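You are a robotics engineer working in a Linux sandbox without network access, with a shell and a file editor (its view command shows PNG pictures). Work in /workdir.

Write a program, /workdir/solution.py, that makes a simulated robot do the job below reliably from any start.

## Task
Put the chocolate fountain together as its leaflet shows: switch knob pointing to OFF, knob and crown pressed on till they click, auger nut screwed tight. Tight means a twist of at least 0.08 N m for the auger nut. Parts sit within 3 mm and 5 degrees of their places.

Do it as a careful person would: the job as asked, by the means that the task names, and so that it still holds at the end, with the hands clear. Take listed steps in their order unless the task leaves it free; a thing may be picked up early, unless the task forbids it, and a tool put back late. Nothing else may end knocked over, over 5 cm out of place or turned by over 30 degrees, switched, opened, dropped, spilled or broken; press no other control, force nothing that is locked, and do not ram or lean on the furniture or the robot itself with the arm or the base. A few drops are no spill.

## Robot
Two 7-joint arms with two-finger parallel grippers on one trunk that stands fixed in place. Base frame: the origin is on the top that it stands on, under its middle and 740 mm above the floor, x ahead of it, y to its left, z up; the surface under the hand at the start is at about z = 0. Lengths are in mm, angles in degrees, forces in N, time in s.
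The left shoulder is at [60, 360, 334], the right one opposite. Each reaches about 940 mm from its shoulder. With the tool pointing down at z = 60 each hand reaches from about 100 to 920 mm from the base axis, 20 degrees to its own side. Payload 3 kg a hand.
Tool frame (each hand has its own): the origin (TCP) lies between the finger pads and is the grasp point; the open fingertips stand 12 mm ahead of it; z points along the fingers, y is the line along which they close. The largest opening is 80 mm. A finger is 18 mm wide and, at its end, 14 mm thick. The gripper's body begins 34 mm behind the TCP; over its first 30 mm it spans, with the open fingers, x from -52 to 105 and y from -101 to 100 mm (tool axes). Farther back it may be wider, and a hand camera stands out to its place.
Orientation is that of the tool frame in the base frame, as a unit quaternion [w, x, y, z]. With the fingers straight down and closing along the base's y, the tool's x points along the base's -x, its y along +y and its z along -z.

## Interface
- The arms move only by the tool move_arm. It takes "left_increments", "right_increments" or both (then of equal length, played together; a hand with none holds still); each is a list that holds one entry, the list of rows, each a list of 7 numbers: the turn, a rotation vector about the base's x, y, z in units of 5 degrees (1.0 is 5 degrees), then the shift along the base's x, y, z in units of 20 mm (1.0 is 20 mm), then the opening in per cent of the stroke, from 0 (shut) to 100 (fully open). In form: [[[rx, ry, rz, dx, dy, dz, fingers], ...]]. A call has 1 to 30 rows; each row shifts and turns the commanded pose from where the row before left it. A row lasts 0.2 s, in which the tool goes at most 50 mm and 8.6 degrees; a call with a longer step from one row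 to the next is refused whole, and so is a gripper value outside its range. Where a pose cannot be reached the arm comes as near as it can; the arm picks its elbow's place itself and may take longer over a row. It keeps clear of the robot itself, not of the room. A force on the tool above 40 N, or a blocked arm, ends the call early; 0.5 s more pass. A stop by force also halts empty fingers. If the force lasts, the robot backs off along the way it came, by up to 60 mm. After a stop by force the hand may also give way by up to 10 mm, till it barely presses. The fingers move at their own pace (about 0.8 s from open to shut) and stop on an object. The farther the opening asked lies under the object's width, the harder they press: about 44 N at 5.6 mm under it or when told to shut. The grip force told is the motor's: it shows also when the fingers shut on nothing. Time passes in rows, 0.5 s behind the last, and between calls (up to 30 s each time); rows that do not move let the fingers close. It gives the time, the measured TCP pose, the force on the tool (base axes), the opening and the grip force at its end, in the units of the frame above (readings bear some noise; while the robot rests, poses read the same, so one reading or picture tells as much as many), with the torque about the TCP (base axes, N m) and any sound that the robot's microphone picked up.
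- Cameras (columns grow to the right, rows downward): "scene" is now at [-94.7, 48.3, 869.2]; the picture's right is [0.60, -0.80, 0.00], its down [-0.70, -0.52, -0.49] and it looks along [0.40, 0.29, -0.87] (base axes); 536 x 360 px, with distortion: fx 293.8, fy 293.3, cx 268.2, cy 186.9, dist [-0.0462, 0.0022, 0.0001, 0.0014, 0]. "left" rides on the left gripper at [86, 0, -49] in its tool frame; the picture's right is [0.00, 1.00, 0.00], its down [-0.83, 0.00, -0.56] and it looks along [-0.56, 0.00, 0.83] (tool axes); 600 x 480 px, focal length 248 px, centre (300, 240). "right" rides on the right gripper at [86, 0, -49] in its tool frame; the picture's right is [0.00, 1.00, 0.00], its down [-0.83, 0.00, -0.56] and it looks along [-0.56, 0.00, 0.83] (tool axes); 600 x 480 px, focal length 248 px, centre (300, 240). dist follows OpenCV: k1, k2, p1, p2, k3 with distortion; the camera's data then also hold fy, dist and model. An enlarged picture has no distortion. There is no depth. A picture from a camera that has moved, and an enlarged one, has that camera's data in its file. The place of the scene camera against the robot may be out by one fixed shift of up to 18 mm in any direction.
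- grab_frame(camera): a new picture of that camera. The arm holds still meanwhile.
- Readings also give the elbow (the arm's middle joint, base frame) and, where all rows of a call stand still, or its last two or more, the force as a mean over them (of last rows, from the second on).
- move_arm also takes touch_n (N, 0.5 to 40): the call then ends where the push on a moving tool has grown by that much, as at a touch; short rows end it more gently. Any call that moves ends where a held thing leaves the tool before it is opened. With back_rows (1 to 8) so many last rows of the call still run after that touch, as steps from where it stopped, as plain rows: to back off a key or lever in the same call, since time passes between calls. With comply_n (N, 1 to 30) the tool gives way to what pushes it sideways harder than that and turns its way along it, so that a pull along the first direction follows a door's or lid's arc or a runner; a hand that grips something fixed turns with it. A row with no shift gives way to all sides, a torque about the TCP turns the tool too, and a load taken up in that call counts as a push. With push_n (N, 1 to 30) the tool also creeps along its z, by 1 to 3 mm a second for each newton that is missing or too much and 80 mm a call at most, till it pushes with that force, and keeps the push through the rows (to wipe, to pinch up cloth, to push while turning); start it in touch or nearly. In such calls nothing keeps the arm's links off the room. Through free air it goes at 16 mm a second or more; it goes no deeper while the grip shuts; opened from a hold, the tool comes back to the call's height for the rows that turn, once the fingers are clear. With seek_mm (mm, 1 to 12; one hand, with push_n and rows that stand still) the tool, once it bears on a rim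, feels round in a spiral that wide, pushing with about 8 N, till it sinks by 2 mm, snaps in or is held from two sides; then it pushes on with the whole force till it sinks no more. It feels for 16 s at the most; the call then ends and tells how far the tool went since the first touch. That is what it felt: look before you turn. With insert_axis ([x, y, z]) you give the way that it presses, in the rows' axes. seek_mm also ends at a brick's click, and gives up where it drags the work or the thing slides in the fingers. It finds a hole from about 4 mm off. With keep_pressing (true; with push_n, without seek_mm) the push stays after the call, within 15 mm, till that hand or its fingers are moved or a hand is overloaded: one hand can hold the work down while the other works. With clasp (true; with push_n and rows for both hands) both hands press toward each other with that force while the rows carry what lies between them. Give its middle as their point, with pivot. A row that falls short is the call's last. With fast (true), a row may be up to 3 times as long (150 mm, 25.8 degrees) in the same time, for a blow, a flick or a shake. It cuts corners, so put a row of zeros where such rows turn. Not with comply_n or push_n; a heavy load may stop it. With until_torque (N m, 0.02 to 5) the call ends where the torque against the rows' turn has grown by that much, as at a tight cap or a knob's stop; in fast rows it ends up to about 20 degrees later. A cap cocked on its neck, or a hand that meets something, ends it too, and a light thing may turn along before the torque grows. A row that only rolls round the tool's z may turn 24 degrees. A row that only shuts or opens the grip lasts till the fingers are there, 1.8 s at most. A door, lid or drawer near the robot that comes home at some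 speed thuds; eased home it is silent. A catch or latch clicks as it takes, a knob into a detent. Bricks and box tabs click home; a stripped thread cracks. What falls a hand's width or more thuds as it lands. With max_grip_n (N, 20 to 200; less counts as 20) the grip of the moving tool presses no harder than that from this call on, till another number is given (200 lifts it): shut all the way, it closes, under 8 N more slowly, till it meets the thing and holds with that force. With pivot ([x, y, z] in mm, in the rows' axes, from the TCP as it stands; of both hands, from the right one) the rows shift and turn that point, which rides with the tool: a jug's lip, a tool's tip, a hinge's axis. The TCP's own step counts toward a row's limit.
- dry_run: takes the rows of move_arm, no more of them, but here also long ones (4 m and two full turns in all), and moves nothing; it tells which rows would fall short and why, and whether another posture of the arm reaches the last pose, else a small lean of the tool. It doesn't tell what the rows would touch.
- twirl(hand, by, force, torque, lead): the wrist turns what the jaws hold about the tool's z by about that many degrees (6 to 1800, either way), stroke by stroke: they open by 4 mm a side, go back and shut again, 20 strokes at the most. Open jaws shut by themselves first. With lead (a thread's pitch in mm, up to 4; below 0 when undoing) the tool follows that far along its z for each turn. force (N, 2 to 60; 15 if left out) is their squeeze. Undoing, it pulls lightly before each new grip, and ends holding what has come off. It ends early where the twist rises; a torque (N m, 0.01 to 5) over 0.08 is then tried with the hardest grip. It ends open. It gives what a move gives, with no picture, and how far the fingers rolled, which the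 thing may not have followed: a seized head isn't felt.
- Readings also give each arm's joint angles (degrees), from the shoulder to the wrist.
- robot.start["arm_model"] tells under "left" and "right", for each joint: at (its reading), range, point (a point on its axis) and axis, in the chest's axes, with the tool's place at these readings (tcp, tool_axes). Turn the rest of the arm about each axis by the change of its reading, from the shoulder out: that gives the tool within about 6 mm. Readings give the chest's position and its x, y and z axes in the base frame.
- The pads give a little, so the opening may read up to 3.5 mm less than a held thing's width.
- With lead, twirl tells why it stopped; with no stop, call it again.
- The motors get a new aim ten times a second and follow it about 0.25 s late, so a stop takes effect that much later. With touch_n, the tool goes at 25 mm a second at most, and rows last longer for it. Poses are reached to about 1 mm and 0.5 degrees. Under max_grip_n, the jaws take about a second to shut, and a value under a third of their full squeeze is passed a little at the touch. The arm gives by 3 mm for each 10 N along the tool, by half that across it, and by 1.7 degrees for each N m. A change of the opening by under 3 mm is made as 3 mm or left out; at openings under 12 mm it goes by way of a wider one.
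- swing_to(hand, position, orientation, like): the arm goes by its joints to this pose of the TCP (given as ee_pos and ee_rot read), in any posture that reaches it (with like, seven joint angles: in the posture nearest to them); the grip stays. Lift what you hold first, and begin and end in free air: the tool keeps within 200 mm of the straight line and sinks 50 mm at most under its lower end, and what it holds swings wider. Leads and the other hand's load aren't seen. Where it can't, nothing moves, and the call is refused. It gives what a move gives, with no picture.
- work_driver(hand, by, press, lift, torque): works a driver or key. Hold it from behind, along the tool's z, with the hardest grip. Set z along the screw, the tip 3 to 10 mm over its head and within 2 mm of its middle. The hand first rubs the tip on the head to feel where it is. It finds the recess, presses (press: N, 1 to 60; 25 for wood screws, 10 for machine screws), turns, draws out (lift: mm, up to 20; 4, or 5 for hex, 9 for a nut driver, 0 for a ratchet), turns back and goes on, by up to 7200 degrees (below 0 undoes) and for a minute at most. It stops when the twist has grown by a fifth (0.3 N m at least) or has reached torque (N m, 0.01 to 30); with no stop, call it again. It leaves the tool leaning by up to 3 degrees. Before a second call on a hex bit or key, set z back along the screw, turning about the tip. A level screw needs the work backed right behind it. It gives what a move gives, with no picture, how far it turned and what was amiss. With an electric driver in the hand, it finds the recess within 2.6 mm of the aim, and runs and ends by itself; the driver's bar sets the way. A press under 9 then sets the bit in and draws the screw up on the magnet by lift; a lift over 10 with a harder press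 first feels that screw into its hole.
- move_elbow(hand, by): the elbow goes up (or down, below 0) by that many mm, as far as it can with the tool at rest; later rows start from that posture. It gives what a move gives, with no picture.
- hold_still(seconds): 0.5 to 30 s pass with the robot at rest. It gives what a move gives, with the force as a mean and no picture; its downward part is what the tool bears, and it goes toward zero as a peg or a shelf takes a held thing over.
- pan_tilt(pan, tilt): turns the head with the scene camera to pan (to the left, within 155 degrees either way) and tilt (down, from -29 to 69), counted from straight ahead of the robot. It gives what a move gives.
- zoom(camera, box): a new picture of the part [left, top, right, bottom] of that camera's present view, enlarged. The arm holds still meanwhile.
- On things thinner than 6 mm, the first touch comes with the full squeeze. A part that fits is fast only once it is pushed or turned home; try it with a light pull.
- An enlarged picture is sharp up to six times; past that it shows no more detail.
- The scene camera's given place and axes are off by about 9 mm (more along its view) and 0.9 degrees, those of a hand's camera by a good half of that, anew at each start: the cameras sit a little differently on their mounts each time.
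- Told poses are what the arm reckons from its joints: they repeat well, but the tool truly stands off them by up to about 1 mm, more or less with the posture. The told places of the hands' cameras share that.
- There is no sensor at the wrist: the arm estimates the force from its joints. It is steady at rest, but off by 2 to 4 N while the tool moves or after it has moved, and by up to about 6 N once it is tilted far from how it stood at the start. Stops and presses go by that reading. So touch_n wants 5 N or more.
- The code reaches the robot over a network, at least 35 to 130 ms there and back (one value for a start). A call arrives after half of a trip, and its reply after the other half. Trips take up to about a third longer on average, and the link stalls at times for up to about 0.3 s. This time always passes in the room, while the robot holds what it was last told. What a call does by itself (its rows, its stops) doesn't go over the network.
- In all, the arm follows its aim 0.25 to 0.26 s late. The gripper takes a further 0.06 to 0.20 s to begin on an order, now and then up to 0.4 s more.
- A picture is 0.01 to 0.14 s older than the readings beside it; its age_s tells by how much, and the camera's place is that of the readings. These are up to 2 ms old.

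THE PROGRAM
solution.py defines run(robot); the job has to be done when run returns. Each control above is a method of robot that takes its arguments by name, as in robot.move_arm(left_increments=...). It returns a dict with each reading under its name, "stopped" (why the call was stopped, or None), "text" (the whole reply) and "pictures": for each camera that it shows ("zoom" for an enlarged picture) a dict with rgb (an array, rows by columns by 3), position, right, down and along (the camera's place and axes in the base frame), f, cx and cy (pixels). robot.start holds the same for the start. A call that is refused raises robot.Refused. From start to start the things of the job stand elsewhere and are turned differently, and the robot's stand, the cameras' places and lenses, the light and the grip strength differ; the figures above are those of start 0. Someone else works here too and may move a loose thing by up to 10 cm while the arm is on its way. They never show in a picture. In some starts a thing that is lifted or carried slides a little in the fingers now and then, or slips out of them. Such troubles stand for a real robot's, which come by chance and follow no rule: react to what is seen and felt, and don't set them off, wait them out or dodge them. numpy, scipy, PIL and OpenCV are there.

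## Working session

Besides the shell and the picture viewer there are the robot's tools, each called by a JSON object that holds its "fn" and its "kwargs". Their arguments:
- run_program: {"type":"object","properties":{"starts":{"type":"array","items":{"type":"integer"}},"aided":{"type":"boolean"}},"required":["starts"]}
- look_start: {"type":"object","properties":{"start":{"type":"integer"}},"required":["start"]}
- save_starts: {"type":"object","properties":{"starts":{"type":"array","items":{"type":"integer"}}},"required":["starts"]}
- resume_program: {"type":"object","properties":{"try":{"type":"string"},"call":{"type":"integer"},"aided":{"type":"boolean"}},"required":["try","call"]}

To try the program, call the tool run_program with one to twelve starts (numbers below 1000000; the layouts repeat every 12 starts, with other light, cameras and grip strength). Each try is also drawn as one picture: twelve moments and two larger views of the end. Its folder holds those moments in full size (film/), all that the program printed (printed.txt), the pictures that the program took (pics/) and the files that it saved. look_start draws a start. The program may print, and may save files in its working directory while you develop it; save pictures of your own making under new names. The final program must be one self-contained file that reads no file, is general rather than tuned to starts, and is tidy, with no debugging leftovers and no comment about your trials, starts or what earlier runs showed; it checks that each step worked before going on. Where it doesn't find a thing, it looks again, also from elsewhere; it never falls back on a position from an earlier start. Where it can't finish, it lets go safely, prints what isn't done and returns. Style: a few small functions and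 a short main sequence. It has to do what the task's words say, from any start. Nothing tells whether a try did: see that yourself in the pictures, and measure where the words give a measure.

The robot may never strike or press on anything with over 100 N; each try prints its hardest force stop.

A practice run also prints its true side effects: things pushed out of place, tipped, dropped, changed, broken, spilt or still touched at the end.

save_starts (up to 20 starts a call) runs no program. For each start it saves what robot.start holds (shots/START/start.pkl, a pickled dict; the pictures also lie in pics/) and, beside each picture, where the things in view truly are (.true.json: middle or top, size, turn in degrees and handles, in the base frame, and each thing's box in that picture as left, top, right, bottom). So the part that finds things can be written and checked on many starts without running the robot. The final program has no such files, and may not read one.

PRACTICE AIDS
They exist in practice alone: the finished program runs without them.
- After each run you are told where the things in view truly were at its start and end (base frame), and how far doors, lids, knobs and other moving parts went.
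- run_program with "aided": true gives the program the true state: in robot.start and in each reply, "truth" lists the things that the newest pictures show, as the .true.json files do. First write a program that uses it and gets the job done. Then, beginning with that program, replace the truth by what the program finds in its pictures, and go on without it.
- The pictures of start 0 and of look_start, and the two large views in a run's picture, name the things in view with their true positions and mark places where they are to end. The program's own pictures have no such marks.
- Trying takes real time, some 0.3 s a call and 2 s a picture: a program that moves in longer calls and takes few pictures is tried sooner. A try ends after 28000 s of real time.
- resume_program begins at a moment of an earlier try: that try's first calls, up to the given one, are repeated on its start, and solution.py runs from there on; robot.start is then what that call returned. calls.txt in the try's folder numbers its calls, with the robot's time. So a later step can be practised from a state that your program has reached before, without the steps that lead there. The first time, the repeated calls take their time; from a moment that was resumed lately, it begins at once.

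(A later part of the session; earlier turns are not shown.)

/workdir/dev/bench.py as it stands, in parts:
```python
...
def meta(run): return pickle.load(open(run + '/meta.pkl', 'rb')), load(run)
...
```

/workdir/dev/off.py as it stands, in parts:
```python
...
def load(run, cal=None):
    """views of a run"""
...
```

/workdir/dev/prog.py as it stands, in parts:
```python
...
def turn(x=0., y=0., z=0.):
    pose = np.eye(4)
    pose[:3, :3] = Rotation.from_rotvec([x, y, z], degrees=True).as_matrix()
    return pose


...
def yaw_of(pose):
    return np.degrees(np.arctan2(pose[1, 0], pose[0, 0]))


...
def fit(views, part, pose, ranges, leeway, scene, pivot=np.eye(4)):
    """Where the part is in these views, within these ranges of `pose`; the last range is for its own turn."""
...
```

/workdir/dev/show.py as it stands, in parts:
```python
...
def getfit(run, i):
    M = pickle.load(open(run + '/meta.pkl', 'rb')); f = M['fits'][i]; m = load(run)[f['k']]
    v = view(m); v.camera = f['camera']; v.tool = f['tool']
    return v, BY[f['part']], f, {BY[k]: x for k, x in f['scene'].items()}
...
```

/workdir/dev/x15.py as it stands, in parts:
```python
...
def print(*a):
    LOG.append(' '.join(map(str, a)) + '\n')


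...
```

```bash
cd /workdir && wc -l runs/075_start3143/calls.txt && cut -c1-170 runs/075_start3143/calls.txt | awk 'NR<=3 || /thud|click|left the tool|stopped|zoom/' | head -120; cat dev/build.sh; cat dev/dbg.py | head -80
```

```text
579 runs/075_start3143/calls.txt
1 0.2 s dry_run
2 2.4 s move_arm
3 3.2 s move_arm
15 19.3 s zoom
19 29.4 s zoom
22 31.8 s zoom
26 41.9 s zoom
48 73.8 s zoom
51 75.7 s zoom
65 104.2 s zoom
68 107.2 s zoom
73 113.5 s zoom
76 121.1 s zoom
78 122.7 s zoom
92 137.9 s zoom
113 163.7 s zoom
117 168.0 s zoom
120 170.7 s zoom
125 178.8 s zoom
129 183.8 s zoom
135 191.4 s zoom
140 202.5 s zoom
154 218.9 s zoom
157 221.7 s zoom
162 228.8 s zoom
165 232.4 s zoom
167 234.1 s zoom
172 240.7 s zoom
186 258.2 s zoom
189 261.2 s zoom
208 287.2 s zoom
212 296.9 s zoom
216 315.5 s zoom
219 318.7 s zoom
224 326.3 s zoom
242 352.7 s zoom
246 362.5 s zoom
249 383.0 s zoom
253 392.9 s zoom
264 428.0 s zoom
283 456.8 s zoom
287 466.6 s zoom
297 500.0 s zoom
314 521.1 s zoom
318 530.9 s zoom
328 565.0 s zoom
338 584.5 s zoom
341 587.5 s zoom
346 594.6 s zoom
349 600.1 s zoom
351 602.5 s zoom
357 618.6 s zoom
371 641.8 s zoom
376 648.4 s zoom
379 653.2 s zoom
381 655.7 s zoom
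386 665.0 s zoom
401 684.3 s zoom
415 711.4 s zoom
420 717.8 s zoom
423 723.3 s zoom
425 725.5 s zoom
433 737.8 s zoom
447 753.9 s zoom
452 760.3 s zoom
469 781.9 s zoom
473 791.6 s zoom
477 809.4 s zoom
482 815.5 s zoom
485 819.7 s zoom
487 821.8 s zoom
492 830.4 s zoom
506 847.8 s zoom
511 854.4 s zoom
514 859.1 s zoom
516 861.0 s zoom
528 873.2 s zoom
543 890.5 s zoom
557 911.1 s zoom
562 917.1 s zoom
565 921.3 s zoom
567 922.9 s zoom
576 1079.2 s zoom
#!/bin/bash
# dev/build.sh [extra dev files...] : concatenates the sources (and dev files) into solution.py
cd /workdir
cat src/[0-9]*.py "$@" > solution.py
cat src/[0-9]*.py > dev/prog.py
python3 -m pyflakes solution.py 2>/dev/null; python3 -c "import ast;ast.parse(open('solution.py').read())"; wc -l solution.py


# ================================================================ development hooks
import pickle, time, traceback, os
np.set_printoptions(precision=2, suppress=True, linewidth=190)


class Rec:
    """Counts calls, remembers truth and picture metadata."""

    quiet = False

    def __init__(s, robot, n=0):
        s.real, s.n, s.start, s.Refused, s.T, s.meta, s.last, s.t = robot, n, robot.start, robot.Refused, {}, [], robot.start, 0
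        s.note(robot.start)

    def note(s, rep):
        t = rep.get('truth') or []
        for thing in (t['things'] if isinstance(t, dict) else t):
            s.T[thing['name']] = thing
        s.t = rep.get('t', s.t)

    def __getattr__(s, name):
        def call(**kw):
            try:
                rep = getattr(s.real, name)(**kw)
            except s.Refused as e:
                if not s.quiet: print(f'[{s.n}] {name} REFUSED {e}', np.round(kw.get('position', [])), np.round(kw.get('like', [])))
                raise
            s.n += 1
            s.note(rep)
            if name == 'dry_run' and 'short' in rep['text']:
                print(rep['text'][:400])
            if 'left_ee_pos' in rep:
                s.last = rep
            if rep.get('pictures'):
                s.meta.append(dict(n=s.n, side=kw.get('camera'), key=list(rep['pictures'])[0], truth=rep.get('truth'),
                                   gap={k: s.last[k + '_finger_gap'] for k in ('left', 'right')}))
            extra = {k: v for k, v in rep.items() if k not in s.start and k not in ('truth', 'pictures', 'taken')
                     and not any(w in k for w in ('mean force', 'joints allow', 'of its own', 'times', 'stops so far'))}
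            if name != 'dry_run' and (rep.get('stopped') or extra or name == 'twirl'):
                extra = {k: v for k, v in extra.items() if not k.startswith('stopped')}
                print(f'[{s.n}] t={s.t} {name} stopped={str(rep.get("stopped")).replace("the force on the tool changed by as much as was asked", "TOUCH").split("; the commanded")[0]} z={rep.get("left_ee_pos")} F={rep.get("left_wrist_force")} gap={rep.get("left_finger_gap")} {extra}')
            return rep
        return call


def true_pose(rec, part):
    t = rec.T[{'base': 'fountain base', 'basin': 'steel basin'}.get(part.name, part.name)]
    x, y, z = t['centre']
    if part is BASE:
        return shift(x, y) @ turn(z=t['yaw'] - 90) @ shift(-27.5)
    return shift(x, y, t['foot_top_z'][0]) @ turn(z=t['yaw'] - 90) @ shift(9. * (part is TOWER))


REC = None
_fit = fit
FITS = []


def fit(views, part, pose, ranges, leeway, scene, pivot=np.eye(4)):
    t0, view = time.time(), views[0]
    out, share = _fit(views, part, pose, ranges, leeway, scene, pivot)
    if QUIET: return out, share
    d, r = difference(pose, out)
    FITS.append(dict(k=len(REC.meta) - 1, part=part.name, pose=pose, out=out, ranges=ranges, leeway=leeway, pivot=pivot,
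                     scene={p.name: v for p, v in scene.items()}, camera=view.camera, tool=view.tool, share=share))
    if view.focal > 249 or pivot[2, 2] < 0:
        inhand = pivot[2, 2] < 0
        h = inv(view.tool) @ out
        print(f'[{REC.n}] t={REC.t} fit#{len(FITS) - 1} {part.name}{" HELD" if inhand else ""} at {out[:3, 3]} yaw {yaw_of(out):.1f} tilt {tilt_of(out):.1f} '
              f'moved {d} {r} share {share:.2f} ({time.time() - t0:.1f}s)')
    return out, share


_reach = reach


_route = route
GOAL = [None]
```

```bash
cd /workdir; echo; ls shots | head -30; f=$(ls shots/0/pics/*true.json | head -3); for g in $f; do python3 - "$g" <<'E'
import json,sys
d=json.load(open(sys.argv[1]))
T=d['things'] if isinstance(d,dict) and 'things' in d else d
if isinstance(d,dict): print([k for k in d])
for t in T:
    if t['name'] in ('steel basin','fountain base','tower','auger','switch knob'): print(t)
E
done; sed -n '186,358p' runs/075_start3143/calls.txt | awk '{printf "%s:%s:%s ", $1,$2,$4}'
```

```text
0
1
10
11
2
3
4
5
6
7
8
9
['time_s', 'things']
{'name': 'fountain base', 'centre': [334.0, 467.0, 40.0], 'size': [150.0, 205.0, 80.0], 'yaw': -92.0, 'tilt': 0, 'foot_top_z': [0.0, 80.0], 'box': [103, 238, 187, 325]}
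{'name': 'steel basin', 'centre': [385.0, 690.0, 22.0], 'size': [160.0, 160.0, 44.0], 'yaw': -65.0, 'tilt': 0, 'foot_top_z': [0.0, 44.0], 'box': [214, 277, 293, 335]}
{'name': 'auger', 'centre': [199.0, 650.0, 79.0], 'size': [24.0, 24.0, 134.0], 'yaw': -86.0, 'tilt': 0, 'foot_top_z': [12.0, 146.0], 'box': [194, 221, 228, 279]}
{'name': 'tower', 'centre': [236.0, 808.0, 65.0], 'size': [75.0, 69.0, 130.0], 'yaw': -31.0, 'tilt': 0, 'foot_top_z': [0.0, 130.0], 'box': [288, 217, 329, 295]}
{'name': 'switch knob', 'centre': [110.0, 253.0, 9.0], 'size': [28.0, 28.0, 17.0], 'yaw': -20.0, 'tilt': 0, 'foot_top_z': [0.0, 17.0]}
['time_s', 'things']
{'name': 'fountain base', 'centre': [334.0, 467.0, 40.0], 'size': [150.0, 205.0, 80.0], 'yaw': -92.0, 'tilt': 0, 'foot_top_z': [0.0, 80.0]}
{'name': 'steel basin', 'centre': [385.0, 690.0, 22.0], 'size': [160.0, 160.0, 44.0], 'yaw': -65.0, 'tilt': 0, 'foot_top_z': [0.0, 44.0]}
{'name': 'auger', 'centre': [199.0, 650.0, 79.0], 'size': [24.0, 24.0, 134.0], 'yaw': -86.0, 'tilt': 0, 'foot_top_z': [12.0, 146.0]}
{'name': 'tower', 'centre': [236.0, 808.0, 65.0], 'size': [75.0, 69.0, 130.0], 'yaw': -31.0, 'tilt': 0, 'foot_top_z': [0.0, 130.0]}
{'name': 'switch knob', 'centre': [110.0, 253.0, 9.0], 'size': [28.0, 28.0, 17.0], 'yaw': -20.0, 'tilt': 0, 'foot_top_z': [0.0, 17.0]}
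['time_s', 'things']
{'name': 'fountain base', 'centre': [334.0, 467.0, 40.0], 'size': [150.0, 205.0, 80.0], 'yaw': -92.0, 'tilt': 0, 'foot_top_z': [0.0, 80.0], 'box': [228, 129, 270, 180]}
{'name': 'steel basin', 'centre': [385.0, 690.0, 22.0], 'size': [160.0, 160.0, 44.0], 'yaw': -65.0, 'tilt': 0, 'foot_top_z': [0.0, 44.0]}
{'name': 'auger', 'centre': [199.0, 650.0, 79.0], 'size': [24.0, 24.0, 134.0], 'yaw': -86.0, 'tilt': 0, 'foot_top_z': [12.0, 146.0]}
{'name': 'tower', 'centre': [236.0, 808.0, 65.0], 'size': [75.0, 69.0, 130.0], 'yaw': -31.0, 'tilt': 0, 'foot_top_z': [0.0, 130.0], 'box': [143, 109, 161, 139]}
{'name': 'switch knob', 'centre': [110.0, 253.0, 9.0], 'size': [28.0, 28.0, 17.0], 'yaw': -20.0, 'tilt': 0, 'foot_top_z': [0.0, 17.0], 'box': [248, 234, 257, 244]}
186:258.2:zoom 187:258.9:dry_run 188:261.1:move_arm 189:261.2:zoom 190:262.2:move_arm 191:264.8:move_arm 192:265.8:move_arm 193:267.3:move_arm 194:268.3:move_arm 195:269.5:move_arm 196:270.9:move_arm 197:271.0:dry_run 198:274.6:move_arm 199:274.7:grab_frame 200:274.9:dry_run 201:277.4:move_arm 202:277.4:grab_frame 203:277.7:dry_run 204:279.4:move_arm 205:279.5:grab_frame 206:282.5:dry_run 207:287.1:move_arm 208:287.2:zoom 209:287.4:dry_run 210:294.0:move_arm 211:296.8:move_arm 212:296.9:zoom 213:312.6:move_arm 214:312.8:dry_run 215:315.4:move_arm 216:315.5:zoom 217:316.0:dry_run 218:318.6:move_arm 219:318.7:zoom 220:319.8:move_arm 221:322.3:move_arm 222:324.0:move_arm 223:326.2:move_arm 224:326.3:zoom 225:326.8:dry_run 226:328.4:move_arm 227:329.4:move_arm 228:330.6:move_arm 229:332.0:move_arm 230:332.1:dry_run 231:336.1:move_arm 232:336.3:grab_frame 233:336.6:dry_run 234:338.8:move_arm 235:338.8:grab_frame 236:339.1:dry_run 237:341.5:move_arm 238:341.6:grab_frame 239:344.4:dry_run 240:351.0:move_arm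 241:352.6:move_arm 242:352.7:zoom 243:353.0:dry_run 244:359.6:move_arm 245:362.4:move_arm 246:362.5:zoom 247:377.9:dry_run 248:382.9:move_arm 249:383.0:zoom 250:383.5:dry_run 251:390.1:move_arm 252:392.8:move_arm 253:392.9:zoom 254:408.7:move_arm 255:410.2:move_arm 256:411.3:move_arm 257:411.5:dry_run 258:418.1:move_arm 259:420.0:move_arm 260:420.7:move_arm 261:423.3:move_arm 262:425.1:move_arm 263:427.9:move_arm 264:428.0:zoom 265:430.8:dry_run 266:433.7:move_arm 267:435.6:move_arm 268:438.2:move_arm 269:439.2:move_arm 270:440.8:move_arm 271:442.0:move_arm 272:442.1:dry_run 273:444.7:move_arm 274:444.8:grab_frame 275:445.0:dry_run 276:447.4:move_arm 277:447.5:grab_frame 278:447.7:dry_run 279:450.1:move_arm 280:450.2:grab_frame 281:453.0:dry_run 282:456.8:move_arm 283:456.8:zoom 284:457.1:dry_run 285:463.7:move_arm 286:466.5:move_arm 287:466.6:zoom 288:482.6:move_arm 289:484.1:move_arm 290:484.3:dry_run 291:490.9:move_arm 292:492.3:move_arm 293:493.1:move_arm 294:495.5:move_arm 295:497.1:move_arm 296:499.9:move_arm 297:500.0:zoom 298:502.2:dry_run 299:503.5:move_arm 300:504.5:move_arm 301:505.7:move_arm 302:507.1:move_arm 303:507.3:dry_run 304:509.1:move_arm 305:509.2:grab_frame 306:509.4:dry_run 307:511.4:move_arm 308:511.5:grab_frame 309:511.8:dry_run 310:514.5:move_arm 311:514.6:grab_frame 312:517.6:dry_run 313:521.0:move_arm 314:521.1:zoom 315:521.4:dry_run 316:528.0:move_arm 317:530.8:move_arm 318:530.9:zoom 319:547.8:move_arm 320:549.4:move_arm 321:549.7:dry_run 322:556.3:move_arm 323:557.0:move_arm 324:557.8:move_arm 325:560.4:move_arm 326:562.1:move_arm 327:564.9:move_arm 328:565.0:zoom 329:567.9:dry_run 330:572.7:move_arm 331:574.7:move_arm 332:577.2:move_arm 333:578.2:move_arm 334:579.8:move_arm 335:580.7:move_arm 336:581.2:dry_run 337:584.4:move_arm 338:584.5:zoom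 339:585.3:dry_run 340:587.5:move_arm 341:587.5:zoom 342:588.7:move_arm 343:591.3:move_arm 344:592.3:move_arm 345:594.5:move_arm 346:594.6:zoom 347:595.4:dry_run 348:600.0:move_arm 349:600.1:zoom 350:602.4:move_arm 351:602.5:zoom 352:604.2:move_arm 353:610.8:move_arm 354:616.0:move_arm 355:616.9:move_arm 356:618.5:move_arm 357:618.6:zoom 358:620.1:move_arm 
```

```bash
cd /workdir && cat src/3_arm.py | sed -n '1,175p'; ls runs/075_start3143/pics | wc -l; ls runs/075_start3143/pics | grep png | tr '\n' ' '; cat dev/sheet.py
```

```text
# ---------------------------------------------------------------- an arm

HAND = np.array([[0, y, z, r] for y in (-80, -40, 0, 40, 80) for z, r in ((-56, 23), (-85, 29))]      # as balls
                + [[x, side * y, z, r] for side in (-1, 1) for x, y, z, r in
                   ((0, 88, -47, 14), (-34, 14, -66, 22), (92, 10, -56, 18), (0, 65, -125, 26))]
                + [[58, 0, -78, 12], [0, 0, -130, 46], [0, 0, -180, 48], [0, 0, -235, 48]], float)
EASY = 0, 0, 0, 140, 0, 40, 0       # a plain posture, with the elbow up
PALM = 34.                  # how far the palm lies behind the TCP
PEDESTAL = (97, 102), (135, 87), (300, 64)       # height and radius of what the hand must avoid at an arm's foot
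LEAFLETS = 488., 54.        # the leaflets' stands: x of their foot, and their slope
BRINK = 340.                # beyond this x the hand has little room between the fountain and the leaflets
NEIGHBOUR = 15., 140.       # the next job's things lie right of this y and are up to this high


def finger_balls(opening):
    return [[0, side * (opening / 2 + y), z, r] for side in (-1, 1) for y, z, r in ((8, 3, 10), (13, -20, 12))]


class Arm:
    """One arm: its readings, its kinematics, and its simple moves."""

    def __init__(self, robot, side):
        self.robot, self.side = robot, side
        model, chest = robot.start['arm_model'][side], np.array(robot.start['chest position'])
        self.zero, self.limits = np.array(model['at']), np.array(model['range'])
        self.points, self.axes = np.array(model['point']) + chest, np.array(model['axis'])
        self.tool = shift(*model['tcp'] + chest)
        self.tool[:3, :3] = Rotation.from_matrix(np.transpose(model['tool_axes'])).as_matrix()
        self.clicked = False
        self.read(robot.start)
        self.aim, self.opening = self.pose, 80.
        self.mount = inv(self.pose) @ camera_pose(robot.start['pictures'][side])
        self.correction = np.eye(4)     # from the camera's told pose to its true one
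        self.part, self.held = None, None       # what the hand holds, and its pose in the tool frame

    def read(self, reply):
        w, x, y, z = reply[self.side + '_ee_rot']
        self.pose = shift(*reply[self.side + '_ee_pos'])
        self.pose[:3, :3] = Rotation.from_quat([x, y, z, w]).as_matrix()
        self.joints = np.array(reply[self.side + '_joint angles'])
        self.force = np.array(reply[self.side + '_wrist_force'])
        self.gap = reply[self.side + '_finger_gap']
        self.clicked |= any(sound in (reply.get('heard') or '') for sound in ('snap', 'click'))
        return reply

    def links(self, postures):
        """For each posture: the tool's pose, and a point on each joint's axis and its direction."""
        link = np.tile(np.eye(4), (len(postures), 1, 1))
        points, axes = [], []
        for point, axis, angles in zip(self.points, self.axes, (postures - self.zero).T):
            points.append(apply(link, point[None])[:, 0])
            axes.append(link[:, :3, :3] @ axis)
            link = link @ shift(*point) @ nudges(np.outer(angles, [0, 0, 0, *axis])) @ shift(*-point)
        return link @ self.tool, np.stack(points, 1), np.stack(axes, 1)

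    def guess(self, poses):
        """The plain posture with the first joint turned toward each pose and the last one rolled to it."""
        postures = np.tile(np.array(EASY, float), (len(poses), 1))
        now, wanted = ((pose[:, :2, 3] - self.points[0, :2]) @ [1, 1j] for pose in (self.links(postures)[0], poses))
        postures[:, 0] += np.angle(wanted / now, deg=True) * self.axes[0, 2]
        roll = yaw_of((inv(self.links(postures)[0]) @ poses).transpose(1, 2, 0))
        postures[:, 6] += roll * np.sign(self.axes[6] @ self.tool[:3, 2])
        middle = self.limits.mean(1)
        return (postures - middle + 180) % 360 + middle - 180

    def solve(self, poses, postures, rounds=35):
        """Inverse kinematics from these starting postures; also tells which of them arrived."""
        low, high = self.limits[:, 0] + 3, self.limits[:, 1] - 3
        for _ in range(rounds):
            tools, points, axes = self.links(postures)
            offset, spin = difference(tools, poses)
            error = np.c_[offset / 200, np.radians(spin)]
            slopes = np.concatenate([np.cross(axes, tools[:, None, :3, 3] - points) / 200, axes], 2)
            for _ in range(2):
                stiffness = slopes.transpose(0, 2, 1) @ slopes + 1e-3 * np.eye(6)
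                step = np.degrees(slopes @ np.linalg.solve(stiffness, error[..., None]))[..., 0]
                slopes[np.where(step < 0, postures <= low, postures >= high)] = 0
            step *= 25 / np.maximum(25, np.abs(step).max(1, keepdims=True))
            postures = np.clip(postures + step, low, high)
        return postures, norm(error, axis=1) < 2e-3

    def balls(self, postures, ignore=()):
        """The arm as balls (x, y, z, radius): its fixed end, and its wrist, hand, fingers and load."""
        tools, points, axes = self.links(postures)
        shoulder, elbow, wrist = points[:, 0], points[:, 3], points[:, 5]
        forearm = axes[:, 4] * np.sign(np.sum(axes[:, 4] * (elbow - wrist), 1, keepdims=True))
        upper = [(shoulder, 60), (shoulder - [0, 0, 70], 60)]
        upper += [(shoulder + side * 72 * axes[:, 1], 60) for side in (-1, 1)]
        upper += [(shoulder + share * (elbow - shoulder), 66) for share in (0.35, 0.7)]
        upper += [(elbow + side * 50 * axes[:, 3], 60) for side in (-1, 1)]
        lower = [(wrist + along * forearm, 58) for along in (0, 90, 180, 270)]
        lower += [(wrist + side * 60 * axes[:, 5], 48) for side in (-1, 1)]
        carried = finger_balls(self.opening)
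        if self.part and self.part not in ignore:
            size = min(self.part.radius, self.part.height / 2)
            rim = [(*polar(self.part.radius - size, a), z) for a in range(0, 360, 45)
                   for z in np.linspace(size, self.part.height - size, 3)]
            carried += [[*point, size] for point in apply(self.held, np.unique(np.round(rim), axis=0))]
        hand = np.r_[HAND, carried]

        def stack(balls):
            return np.stack([np.c_[centre, np.full(len(centre), radius)] for centre, radius in balls], 1)
        on_tool = np.dstack([apply(tools, hand[:, :3]), np.tile(hand[:, 3], (len(tools), 1))])
        return stack(upper), np.concatenate([stack(lower), on_tool], 1)

    def rows(self, path, speed=0):
        """The rows that lead through these poses; without a speed, one long row for each."""
        rows = []
        for start, end, speed in zip([self.aim, *path], path, np.broadcast_to(speed, len(path))):
            offset, spin = difference(start, end)
            count = int(np.ceil(max(1, 5 * norm(offset) / speed, norm(spin) / min(8.4, speed / 8)))) if speed else 1
            rows += [[*(spin / count / 5).tolist(), *(offset / count / 20).tolist(), self.opening / 0.8]] * count
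        return rows

    def move(self, *path, speed=120., **options):
        """Go straight from pose to pose; returns the last reply."""
        rows = self.rows(path, speed)
        for first in range(0, len(rows), 30):
            reply = self.read(self.robot.move_arm(**{self.side + '_increments': [rows[first:first + 30]]}, **options))
            if reply['stopped']:
                self.aim = self.pose
                if self.part and 'left the tool' in reply['stopped']:
                    part, self.part = self.part, None
                    raise Stuck(f'the {part.name} slipped out of the fingers')
                return reply
        lag = np.concatenate(difference(np.eye(4), inv(path[-1]) @ self.pose))
        self.aim = path[-1] @ nudges(lag * 0.4 * (norm(self.force) < 6))      # in free air, learn from the readings
        return reply

    def can_move(self, *path):
        try:
            return 'short' not in self.robot.dry_run(**{self.side + '_increments': [self.rows(path)]})['text']
        except self.robot.Refused:
            return False

    def fingers(self, opening, **options):
        self.opening = float(opening)
        return self.move(self.aim, **options)


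# ---------------------------------------------------------------- planning

def ball_gaps(these, those):
    """For each posture, the least distance between two sets of balls."""
    distances = norm(these[:, :, None, :3] - those[:, None, :, :3], axis=3)
    return (distances - these[:, :, None, 3] - those[:, None, :, 3]).min((1, 2))


def off_leaflets(points):
    """How far these points lie in front of the leaflets."""
    foot, slope = LEAFLETS[0], np.radians(LEAFLETS[1])
    return np.maximum((foot - points[..., 0]) * np.sin(slope) + points[..., 2] * np.cos(slope), points[..., 2] - 280)


def clearance(cell, arm, postures, ignore=()):
    """For each posture, how far the arm and its load stay from each other thing, and how high above the table."""
    upper, lower = arm.balls(postures, ignore)
    x, y, z, radius = np.moveaxis(lower, 2, 0)
    gaps = [off_leaflets(lower), np.maximum(y - NEIGHBOUR[0], z - NEIGHBOUR[1]),
            np.where(np.arange(z.shape[1]) < len(HAND) + 6, z - 4, np.inf)]      # fingers and load may touch the table
    posts = [(0, 0, 900, 60)] + [(*each.points[0, :2], *step) for each in (cell.left, cell.right) for step in PEDESTAL]
    gaps += [np.hypot(np.maximum(np.hypot(x - px, y - py) - size, 0), np.maximum(z - top, 0))
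             for px, py, top, size in posts]
    gaps += [part.distances(pose, lower[..., :3]).min(2) for part, pose in cell.where.items() if part not in ignore]
    other = cell.left if arm is cell.right else cell.right
    own = [ball_gaps(lower[:, 4:], upper[:, :4]),
           ball_gaps(np.concatenate([upper, lower], 1), np.concatenate(other.balls(other.joints[None], ignore), 1))]
    return np.r_[(np.array(gaps) - radius).min(2), own].T, (z - radius).min(1)


def plan(cell, arm, options, ignore=(), bias=0.):
    """Rank options, each a chain of tool poses that the arm is to pass.

    Returns (cost, index of the option, posture at its first pose) for those that are possible, best first.
    """
256
000_left.png 000_right.png 000_scene.png 007_left.png 010_left.png 014_left.png 018_zoom.png 023_zoom.png 027_zoom.png 032_zoom.png 046_left.png 049_left.png 053_left.png 060_zoom.png 063_zoom.png 081_zoom.png 084_zoom.png 090_zoom.png 094_zoom.png 096_zoom.png 112_zoom.png 125_left.png 128_left.png 131_left.png 136_zoom.png 140_zoom.png 144_zoom.png 149_zoom.png 154_zoom.png 160_zoom.png 166_zoom.png 170_left.png 173_left.png 177_left.png 181_zoom.png 185_zoom.png 190_zoom.png 193_zoom.png 196_zoom.png 201_zoom.png 205_left.png 209_left.png 212_left.png 216_zoom.png 220_zoom.png 230_left.png 234_left.png 237_left.png 240_zoom.png 245_zoom.png 250_zoom.png 253_zoom.png 258_zoom.png 267_left.png 270_left.png 273_left.png 278_zoom.png 282_zoom.png 286_zoom.png 290_zoom.png 302_zoom.png 313_left.png 316_left.png 319_left.png 323_zoom.png 327_zoom.png 338_zoom.png 347_left.png 350_left.png 353_left.png 356_zoom.png 360_zoom.png 371_zoom.png 382_zoom.png 385_zoom.png 390_zoom.png 393_zoom.png 395_zoom.png 402_zoom.png 406_left.png 409_left.png 412_left.png 416_zoom.png 422_zoom.png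 425_zoom.png 427_zoom.png 432_zoom.png 436_left.png 439_left.png 442_left.png 448_zoom.png 462_zoom.png 468_zoom.png 471_zoom.png 473_zoom.png 481_zoom.png 485_left.png 488_left.png 491_left.png 496_zoom.png 501_zoom.png 509_left.png 512_left.png 515_left.png 518_zoom.png 522_zoom.png 527_zoom.png 532_zoom.png 535_zoom.png 537_zoom.png 542_zoom.png 546_left.png 549_left.png 552_left.png 556_zoom.png 562_zoom.png 565_zoom.png 567_zoom.png 579_zoom.png 583_left.png 586_left.png 589_left.png 594_zoom.png 609_zoom.png 614_zoom.png 617_zoom.png 619_zoom.png 630_zoom.png import sys
from PIL import Image, ImageDraw
run, out, names = sys.argv[1], sys.argv[2], sys.argv[3:]
cols = 4 if len(names) > 6 else 3
W = Image.new('RGB', (cols * 380, ((len(names) + cols - 1) // cols) * 304))
for i, n in enumerate(names):
    m = Image.open(f'/workdir/runs/{run}/pics/{n}.png').convert('RGB').resize((380, 304))
    ImageDraw.Draw(m).text((4, 4), n, fill=(255, 255, 0))
    W.paste(m, ((i % cols) * 380, (i // cols) * 304))
W.save(out)
```

```bash
cd /workdir && python3 dev/sheet.py 075_start3143 dev/s3143.png 166_zoom 201_zoom 220_zoom 240_zoom 245_zoom 250_zoom 258_zoom 278_zoom 286_zoom 290_zoom 323_zoom 356_zoom 385_zoom 393_zoom 402_zoom 630_zoom; ls pics | head; ls v | head -30
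```

```text
a.png
b.png
b1.png
b2.png
c.png
leaf.png
lefts.png
m.png
m1.png
m2.png
m3.png
scenes.png
```

View /workdir/dev/s3143.png

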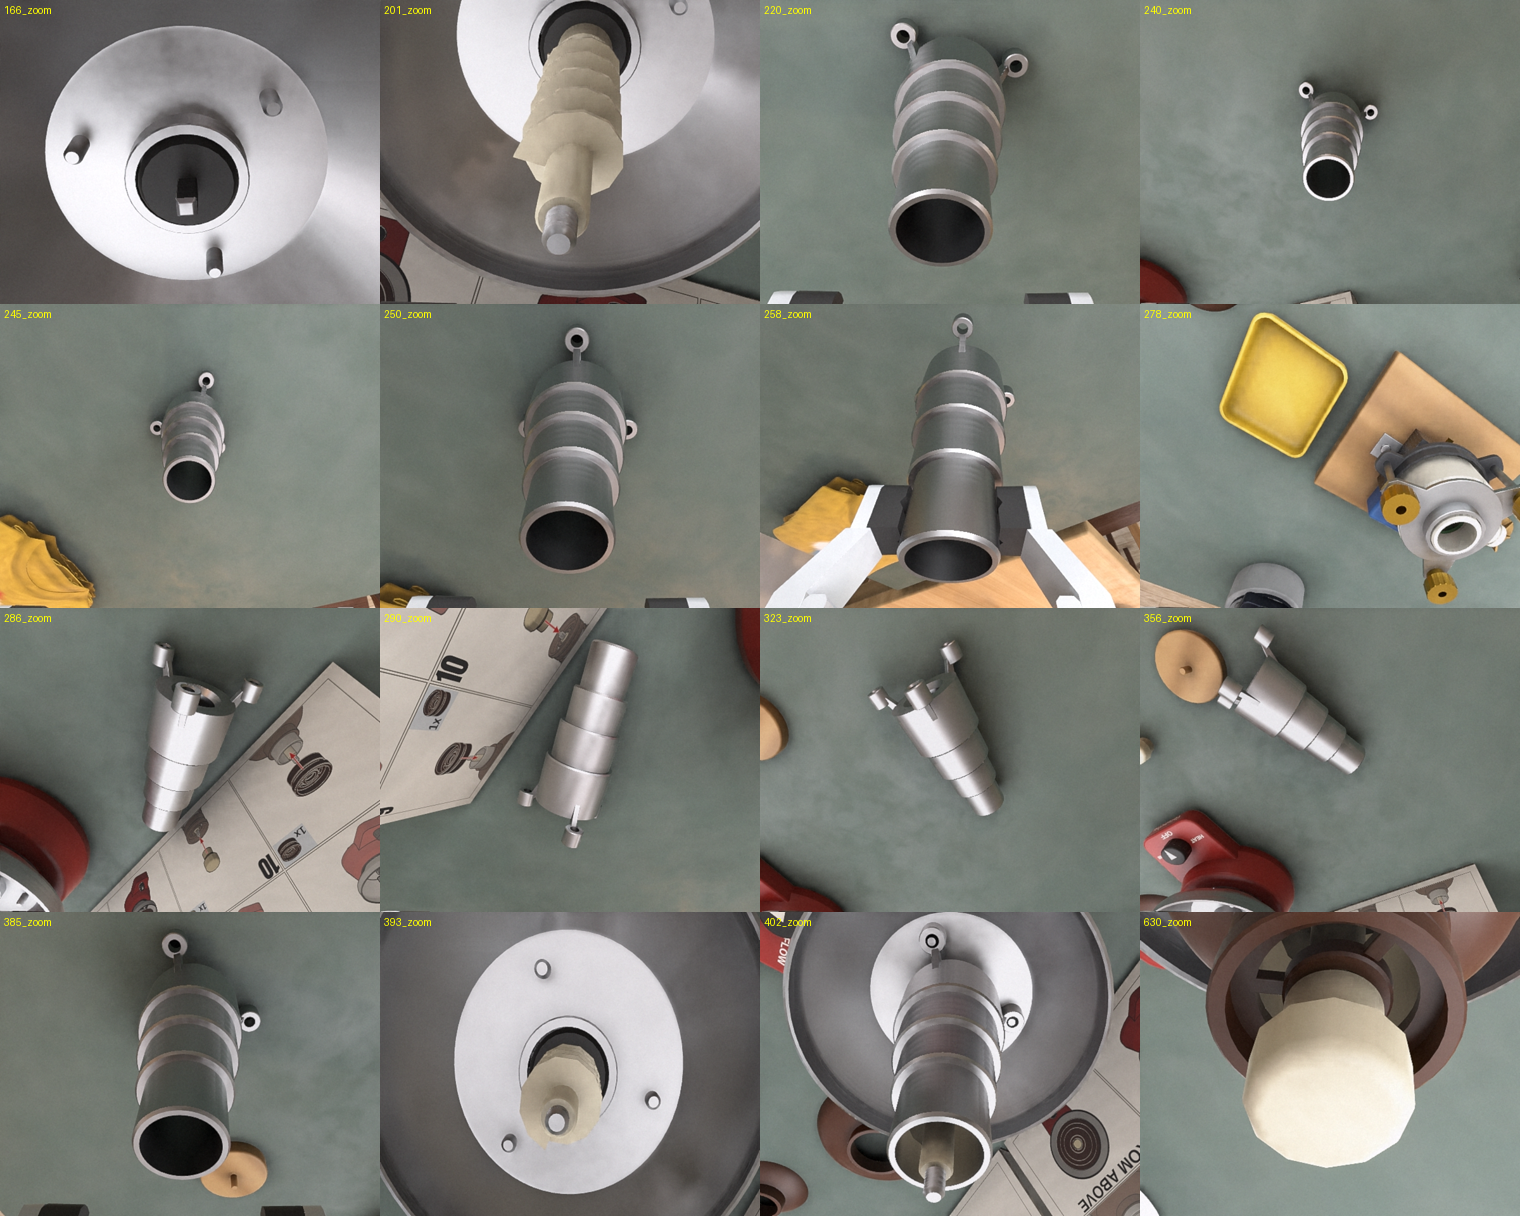

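```bash
cd /workdir && cat dev/refit.py | head -60; echo ------; cat dev/x7.py; echo ------; sed -n '80,200p' dev/dbg.py; echo -----; grep -n "^def fit" -A48 src/4_vision.py; ls runs/*/*.pkl | awk -F/ '{print $2}' | cut -c1-3 | sort | uniq -c | tail -12
```

```text
"""python3 refit.py RUN fit#... : repeats recorded fits with the present code"""
from show import *
run = glob.glob('/workdir/runs/' + sys.argv[1] + '*')[0]
for a in sys.argv[2:]:
    v, part, f, scene = getfit(run, int(a))
    out, share = P.fit(v, part, f['pose'], f['ranges'], f['leeway'], scene, f['pivot'])
    print(a, part.name, out[:3, 3].round(2), round(P.yaw_of(out), 1), round(P.tilt_of(out), 1), round(share, 2), 'was', f['out'][:3, 3].round(2), round(f['share'], 2))
------


_run, _Cell = run, Cell


def run(robot):
    global Cell
    cell = begin(robot)
    Cell = lambda robot: cell
    try:
        _run(robot)
    except Exception:
        traceback.print_exc()
    finish(cell)
    open('log.txt', 'w').write(''.join(LOG))
    sys.stdout.write(''.join(l for l in LOG if l.startswith(('Trouble', 'Not done', 't ')))[-600:])


import sys
LOG = []


def print(*a):
    LOG.append(' '.join(map(str, a)) + '\n')
------
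GOAL = [None]
ALL_REACH = False


def route(cell, arm, goal):
    GOAL[0] = goal
    way = _route(cell, arm, goal)
    if way is None:
        print('   no route to', goal.round())
    return way


def reach(cell, arm, options, ignore=(), bias=0.):
    t0 = time.time()
    i = _reach(cell, arm, options, ignore, bias)
    d, r = difference(arm.aim, arm.pose)
    if len(options[0]) > 1 or ALL_REACH:
        print(f'[{REC.n}] t={REC.t} reach {arm.pose[:3, 3].round()} lean {180 - tilt_of(arm.pose):.0f} q {arm.joints.round()} plan-q {(GOAL[0] - arm.joints).round()} err {norm(d):.1f}/{norm(r):.1f} ({time.time() - t0:.1f}s)')
    return i


BY_NAME = {p.name: p for p in list(globals().values()) if isinstance(p, Part)}


def checkpoint(cell, tag):
    arms = {a.side: {k: (v.name if isinstance(v, Part) else v) for k, v in vars(a).items() if k != 'robot'} for a in (cell.left, cell.right)}
    start = {k: v for k, v in REC.start.items() if k != 'truth'}
    state = dict(arms=arms, where={p.name: v for p, v in cell.where.items()}, mounted=[p.name for p in cell.mounted],
                 views=[{k: (x.astype(np.float16) if getattr(x, 'ndim', 0) == 3 else x) for k, x in vars(v).items() if k not in ('distances', 'image')} | dict(image=np.zeros((480, 600), bool)) for v in cell.views], start=start, T=REC.T, n=REC.n)
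    pickle.dump(state, open(f'ck_{tag}.pkl', 'wb'))
    print(f'=== checkpoint {tag} after call {REC.n} t={REC.t}')


def begin(robot, path=None):
    global REC
    REC = Rec(robot)
    if path is None:
        return Cell(REC)
    state = pickle.load(open(path, 'rb'))
    REC.start, REC.T, REC.n = state['start'], state['T'], state['n']
    cell = Cell(REC)
    for a in (cell.left, cell.right):
        vars(a).update(state['arms'][a.side])
        a.part = BY_NAME.get(a.part)
    cell.where = {BY_NAME[k]: v for k, v in state['where'].items()}
    cell.mounted = [BY_NAME[k] for k in state['mounted']]
    for v in state['views']:
        view = View.__new__(View)
        vars(view).update({k: (x.astype(np.float32) if getattr(x, 'ndim', 0) == 3 else x) for k, x in v.items()})
        cell.views.append(view)
    return cell


def finish(cell):
    print('t', REC.t, 'calls', REC.n)
    pickle.dump(dict(meta=REC.meta, fits=FITS, searches=SEARCHES, mount={a.side: a.mount for a in (cell.left, cell.right)},
                     cal={a.side: a.correction for a in (cell.left, cell.right)}), open('meta.pkl', 'wb'))


def tell(part):
    t = REC.T.get({'base': 'fountain base', 'basin': 'steel basin'}.get(part.name, part.name))
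    if t: print('TRUE', part.name, t['centre'], t['foot_top_z'], 'yaw', t['yaw'], 'tilt', t['tilt'])


_feed = feed
CKS = True


def feed(cell, arm):
    if CKS: checkpoint(cell, arm.part.name.replace(' ', '_') + '_held')
    ok = _feed(cell, arm)
    print('   fed' if ok else 'Trouble: BLOCKED', arm.part.name, (arm.pose @ arm.held - cell.seat(arm.part))[:3, 3], arm.force)
    if CKS and arm.part in (CROWN, NUT): checkpoint(cell, arm.part.name.replace(' ', '_') + '_fed')
    return ok


_verify = verify


def verify(cell, arm, part):
    try:
        _verify(cell, arm, part)
    finally:
        tell(part)
    checkpoint(cell, part.name.replace(' ', '_') + '_done')


_find = find


def find(cell, arm, wanted):
    try:
        _find(cell, arm, wanted)
    finally:
        tell(wanted)
        print('   survey:', {p.name: cell.where[p][:2, 3].round().astype(int).tolist() for p in (BASE, wanted) if p in cell.where}, 'missing', [p.name for p in STEPS if p not in cell.where])


QUIET = False
_any, _new = any_way_up, newcomers
SEARCHES = []


def any_way_up(views, part, point, scene):
    global QUIET
    t0, QUIET = time.time(), True
    pose, share = _any(views, part, point, scene)
    QUIET = False
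    SEARCHES.append(dict(kind='close', k=len(REC.meta) - len(views), n=len(views), part=part.name, point=point, scene={p.name: v for p, v in scene.items()}, out=pose, share=share))
    print(f'[{REC.n}] t={REC.t} any_way_up {part.name} from {point} middle {(pose @ shift(z=part.height / 2))[:3, 3]} axis {pose[:3, 2]} tilt {tilt_of(pose):.0f} share {share:.2f} ({time.time() - t0:.0f}s)')
    tell(part)
    return pose, share


def newcomers(cell, part):
    SEARCHES.append(dict(kind='wide', k=len(REC.meta) - 3, before=[v.k for v in cell.before], now=[v.k for v in cell.views], part=part.name, scene={p.name: v for p, v in cell.where.items()}))
    tell(part)
    return _new(cell, part)


_look = look
-----
176:def fit(views, part, pose, ranges, leeway, scene, pivot=np.eye(4)):
177-    """Where the part is in these views, within these ranges of `pose`; the last range is for its own turn."""
178-    slight = 0 < ranges[5] < 10
179-    edges = [*part.edges, *part.marks] if slight else part.edges
180-    pose = search(views, part, pose, [*edges, *part.rough], [*ranges[:5], ranges[5] * slight], scene, pivot)[0]
181-    pose, share = adjust(views, part, pose, edges, [*leeway[:5], 0], scene, pivot)
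182-    if part.marks and ranges[5]:
183-        span = min(ranges[5], 30)
184-        pose = max((search(views, part, pose @ turn(z=angle), part.marks, [0, 0, 0, 0, 0, span], scene)
185-                    for angle in range(span - ranges[5], ranges[5], 2 * span)), key=lambda found: found[1])[0]
186-        pose, share = adjust(views, part, pose, [*part.edges, *part.marks], [*leeway[:5], 3], scene, pivot)
187-    return pose, share
188-
189-
190-def doubt(part, pose, scene):
191-    """How unlikely a pose is, as the part would float there or be sunk in the table or in other things."""
192-    middle = shift(z=part.height / 2)
193-    core = apply(pose @ middle, 0.9 * apply(inv(middle), part.rims))
194-    gaps, height = gaps_to(scene, core), min(apply(pose, part.rims)[:, 2].min(), off_leaflets(core).min() + 8)
195-    sunk, afloat, buried = -height - 3, min(height, gaps.min(), 20) - 10, np.mean(gaps == 0) - 0.15
196-    return np.maximum(0, [sunk / 50, afloat / 50, buried]).sum() + tilt_of(pose) / 3000
197-
198-
199-def any_way_up(views, part, point, scene):
200-    """The pose of a part that lies about this point, however it is turned, and how well it fits there."""
201-    def refine(pose, ranges):
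202-        pose = fit(views, part, pose, ranges, [2] * 5, scene, middle)[0]
203-        edges = [*part.edges, *part.rough, *(part.marks if ranges[5] else ())]
204-        counts = [len(view.outline(part, pose, edges, scene)[0]) for view in views]
205-        shares = [adjust([view], part, pose, edges, [1] * 6, scene, middle)[1] for view in views]
206-        return np.dot(counts, shares) / max(sum(counts), 40) - doubt(part, pose, scene), pose
207-
208-    middle, reach = shift(z=part.height / 2), 8 + 0.6 * part.size
209-    found = []
210-    for tilt, count in (0, 1), (40, 6), (90, 10), (140, 6), (180, 1):
211-        for heading in np.arange(count) * 360 / count:
212-            pose = shift(*point) @ turn(z=heading) @ turn(y=tilt) @ inv(middle)
213-            pose = search(views, part, pose, [*part.edges, *part.rough], [reach] * 3 + [25, 25, 0], {}, middle)[0]
214-            found.append(refine(pose, [reach / 4] * 3 + [8, 8, 0]))
215-    found = [refine(pose, [2, 2, 2, 2, 2, 180]) for _, pose in sorted(found, key=lambda each: each[0])[-4:]]
216-    return max(found, key=lambda each: each[0])[::-1]
217-
218-
219-def scan(views, part, spots):
220-    """How much each spot looks like the part standing there, in each view."""
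221-    scores = np.zeros((len(views), len(spots)))
222-    for view, score in zip(views, scores):
223-        eye = view.camera[:3, 3]
224-        penalty = np.median(view.off_tint(spots, *part.skin), 1) if part.skin else np.zeros(len(spots))
      3 057
      5 058
      5 059
    249 060
    235 061
     12 062
     21 064
     69 065
    252 066
     21 070
      1 073
      3 074
```

```bash
cd /workdir/dev && cat show.py | head -40; cat > w60.py <<'E'
from show import *
import pickle, time
rng = np.random.default_rng(1)
errs = []
for run in sorted(glob.glob('/workdir/runs/06[0-9]_*') + glob.glob('/workdir/runs/070_*')):
    try: m = pickle.load(open(run + '/meta.pkl', 'rb'))
    except Exception: continue
    for i, f in enumerate(m['fits']):
        if f['part'] == 'basin' and list(f['ranges']) == [6, 6, 0, 0, 0, 15]:
            try: v, part, f, scene = getfit(run, i)
            except Exception as e: print(run, 'skip', repr(e)[:60]); continue
            off = rng.uniform(-60, 60); t0 = time.time()
            out, share = P.fit(v, part, f['pose'] @ P.turn(z=off), [6, 6, 0, 0, 0, 60], f['leeway'], scene, f['pivot'])
            e = (P.yaw_of(out) - P.yaw_of(f['out']) + 60) % 120 - 60
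            errs.append(e)
            print(run[-14:], i, f'off {off:.0f} err {e:.2f} dpos {np.linalg.norm((out - f["out"])[:3,3]):.2f} share {share:.2f}/{f["share"]:.2f} moved then {(P.yaw_of(f["out"]) - P.yaw_of(f["pose"]) + 60) % 120 - 60:.1f} {time.time()-t0:.1f}s', flush=True)
print(len(errs), np.abs(errs).max())
E
timeout 500 python3 w60.py 2>&1 | tail -70
```

```text
"""python3 dev/show.py RUN out.png cols scale fit#... : overlays of fits"""
from off import *
BY = {p.name: p for p in vars(P).values() if isinstance(p, P.Part)}
def getfit(run, i):
    M = pickle.load(open(run + '/meta.pkl', 'rb')); f = M['fits'][i]; m = load(run)[f['k']]
    v = view(m); v.camera = f['camera']; v.tool = f['tool']
    return v, BY[f['part']], f, {BY[k]: x for k, x in f['scene'].items()}
if __name__ == '__main__':
    run = glob.glob('/workdir/runs/' + sys.argv[1] + '*')[0]; ims = []
    for a in sys.argv[5:]:
        v, part, f, scene = getfit(run, int(a.rstrip('r')))
        ims.append(draw(v, [] if a.endswith('r') else [(part, f['out'], [*part.edges, *part.marks])], scene, float(sys.argv[4])))
    sheet(ims, '/workdir/v/' + sys.argv[2], int(sys.argv[3]))
Traceback (most recent call last):
  File "/workdir/dev/w60.py", line 13, in <module>
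    out, share = P.fit(v, part, f['pose'] @ P.turn(z=off), [6, 6, 0, 0, 0, 60], f['leeway'], scene, f['pivot'])
                 ~~~~~^^^^^^^^^^^^^^^^^^^^^^^^^^^^^^^^^^^^^^^^^^^^^^^^^^^^^^^^^^^^^^^^^^^^^^^^^^^^^^^^^^^^^^^^^
  File "/workdir/dev/prog.py", line 741, in fit
    pose = search(views, part, pose, [*edges, *part.rough], [*ranges[:5], ranges[5] * slight], scene, pivot)[0]
           ~~~~~~^^^^^^^^^^^^^^^^^^^^^^^^^^^^^^^^^^^^^^^^^^^^^^^^^^^^^^^^^^^^^^^^^^^^^^^^^^^^^^^^^^^^^^^^^^^
  File "/workdir/dev/prog.py", line 696, in search
    for view, *outline in outlines(views, part, pose, edges, scene)]
                          ~~~~~~~~^^^^^^^^^^^^^^^^^^^^^^^^^^^^^^^^^
  File "/workdir/dev/prog.py", line 681, in outlines
    shown = [(view, *view.outline(part, pose, edges, scene)) for view in views]
                                                                         ^^^^^
TypeError: 'View' object is not iterable
```

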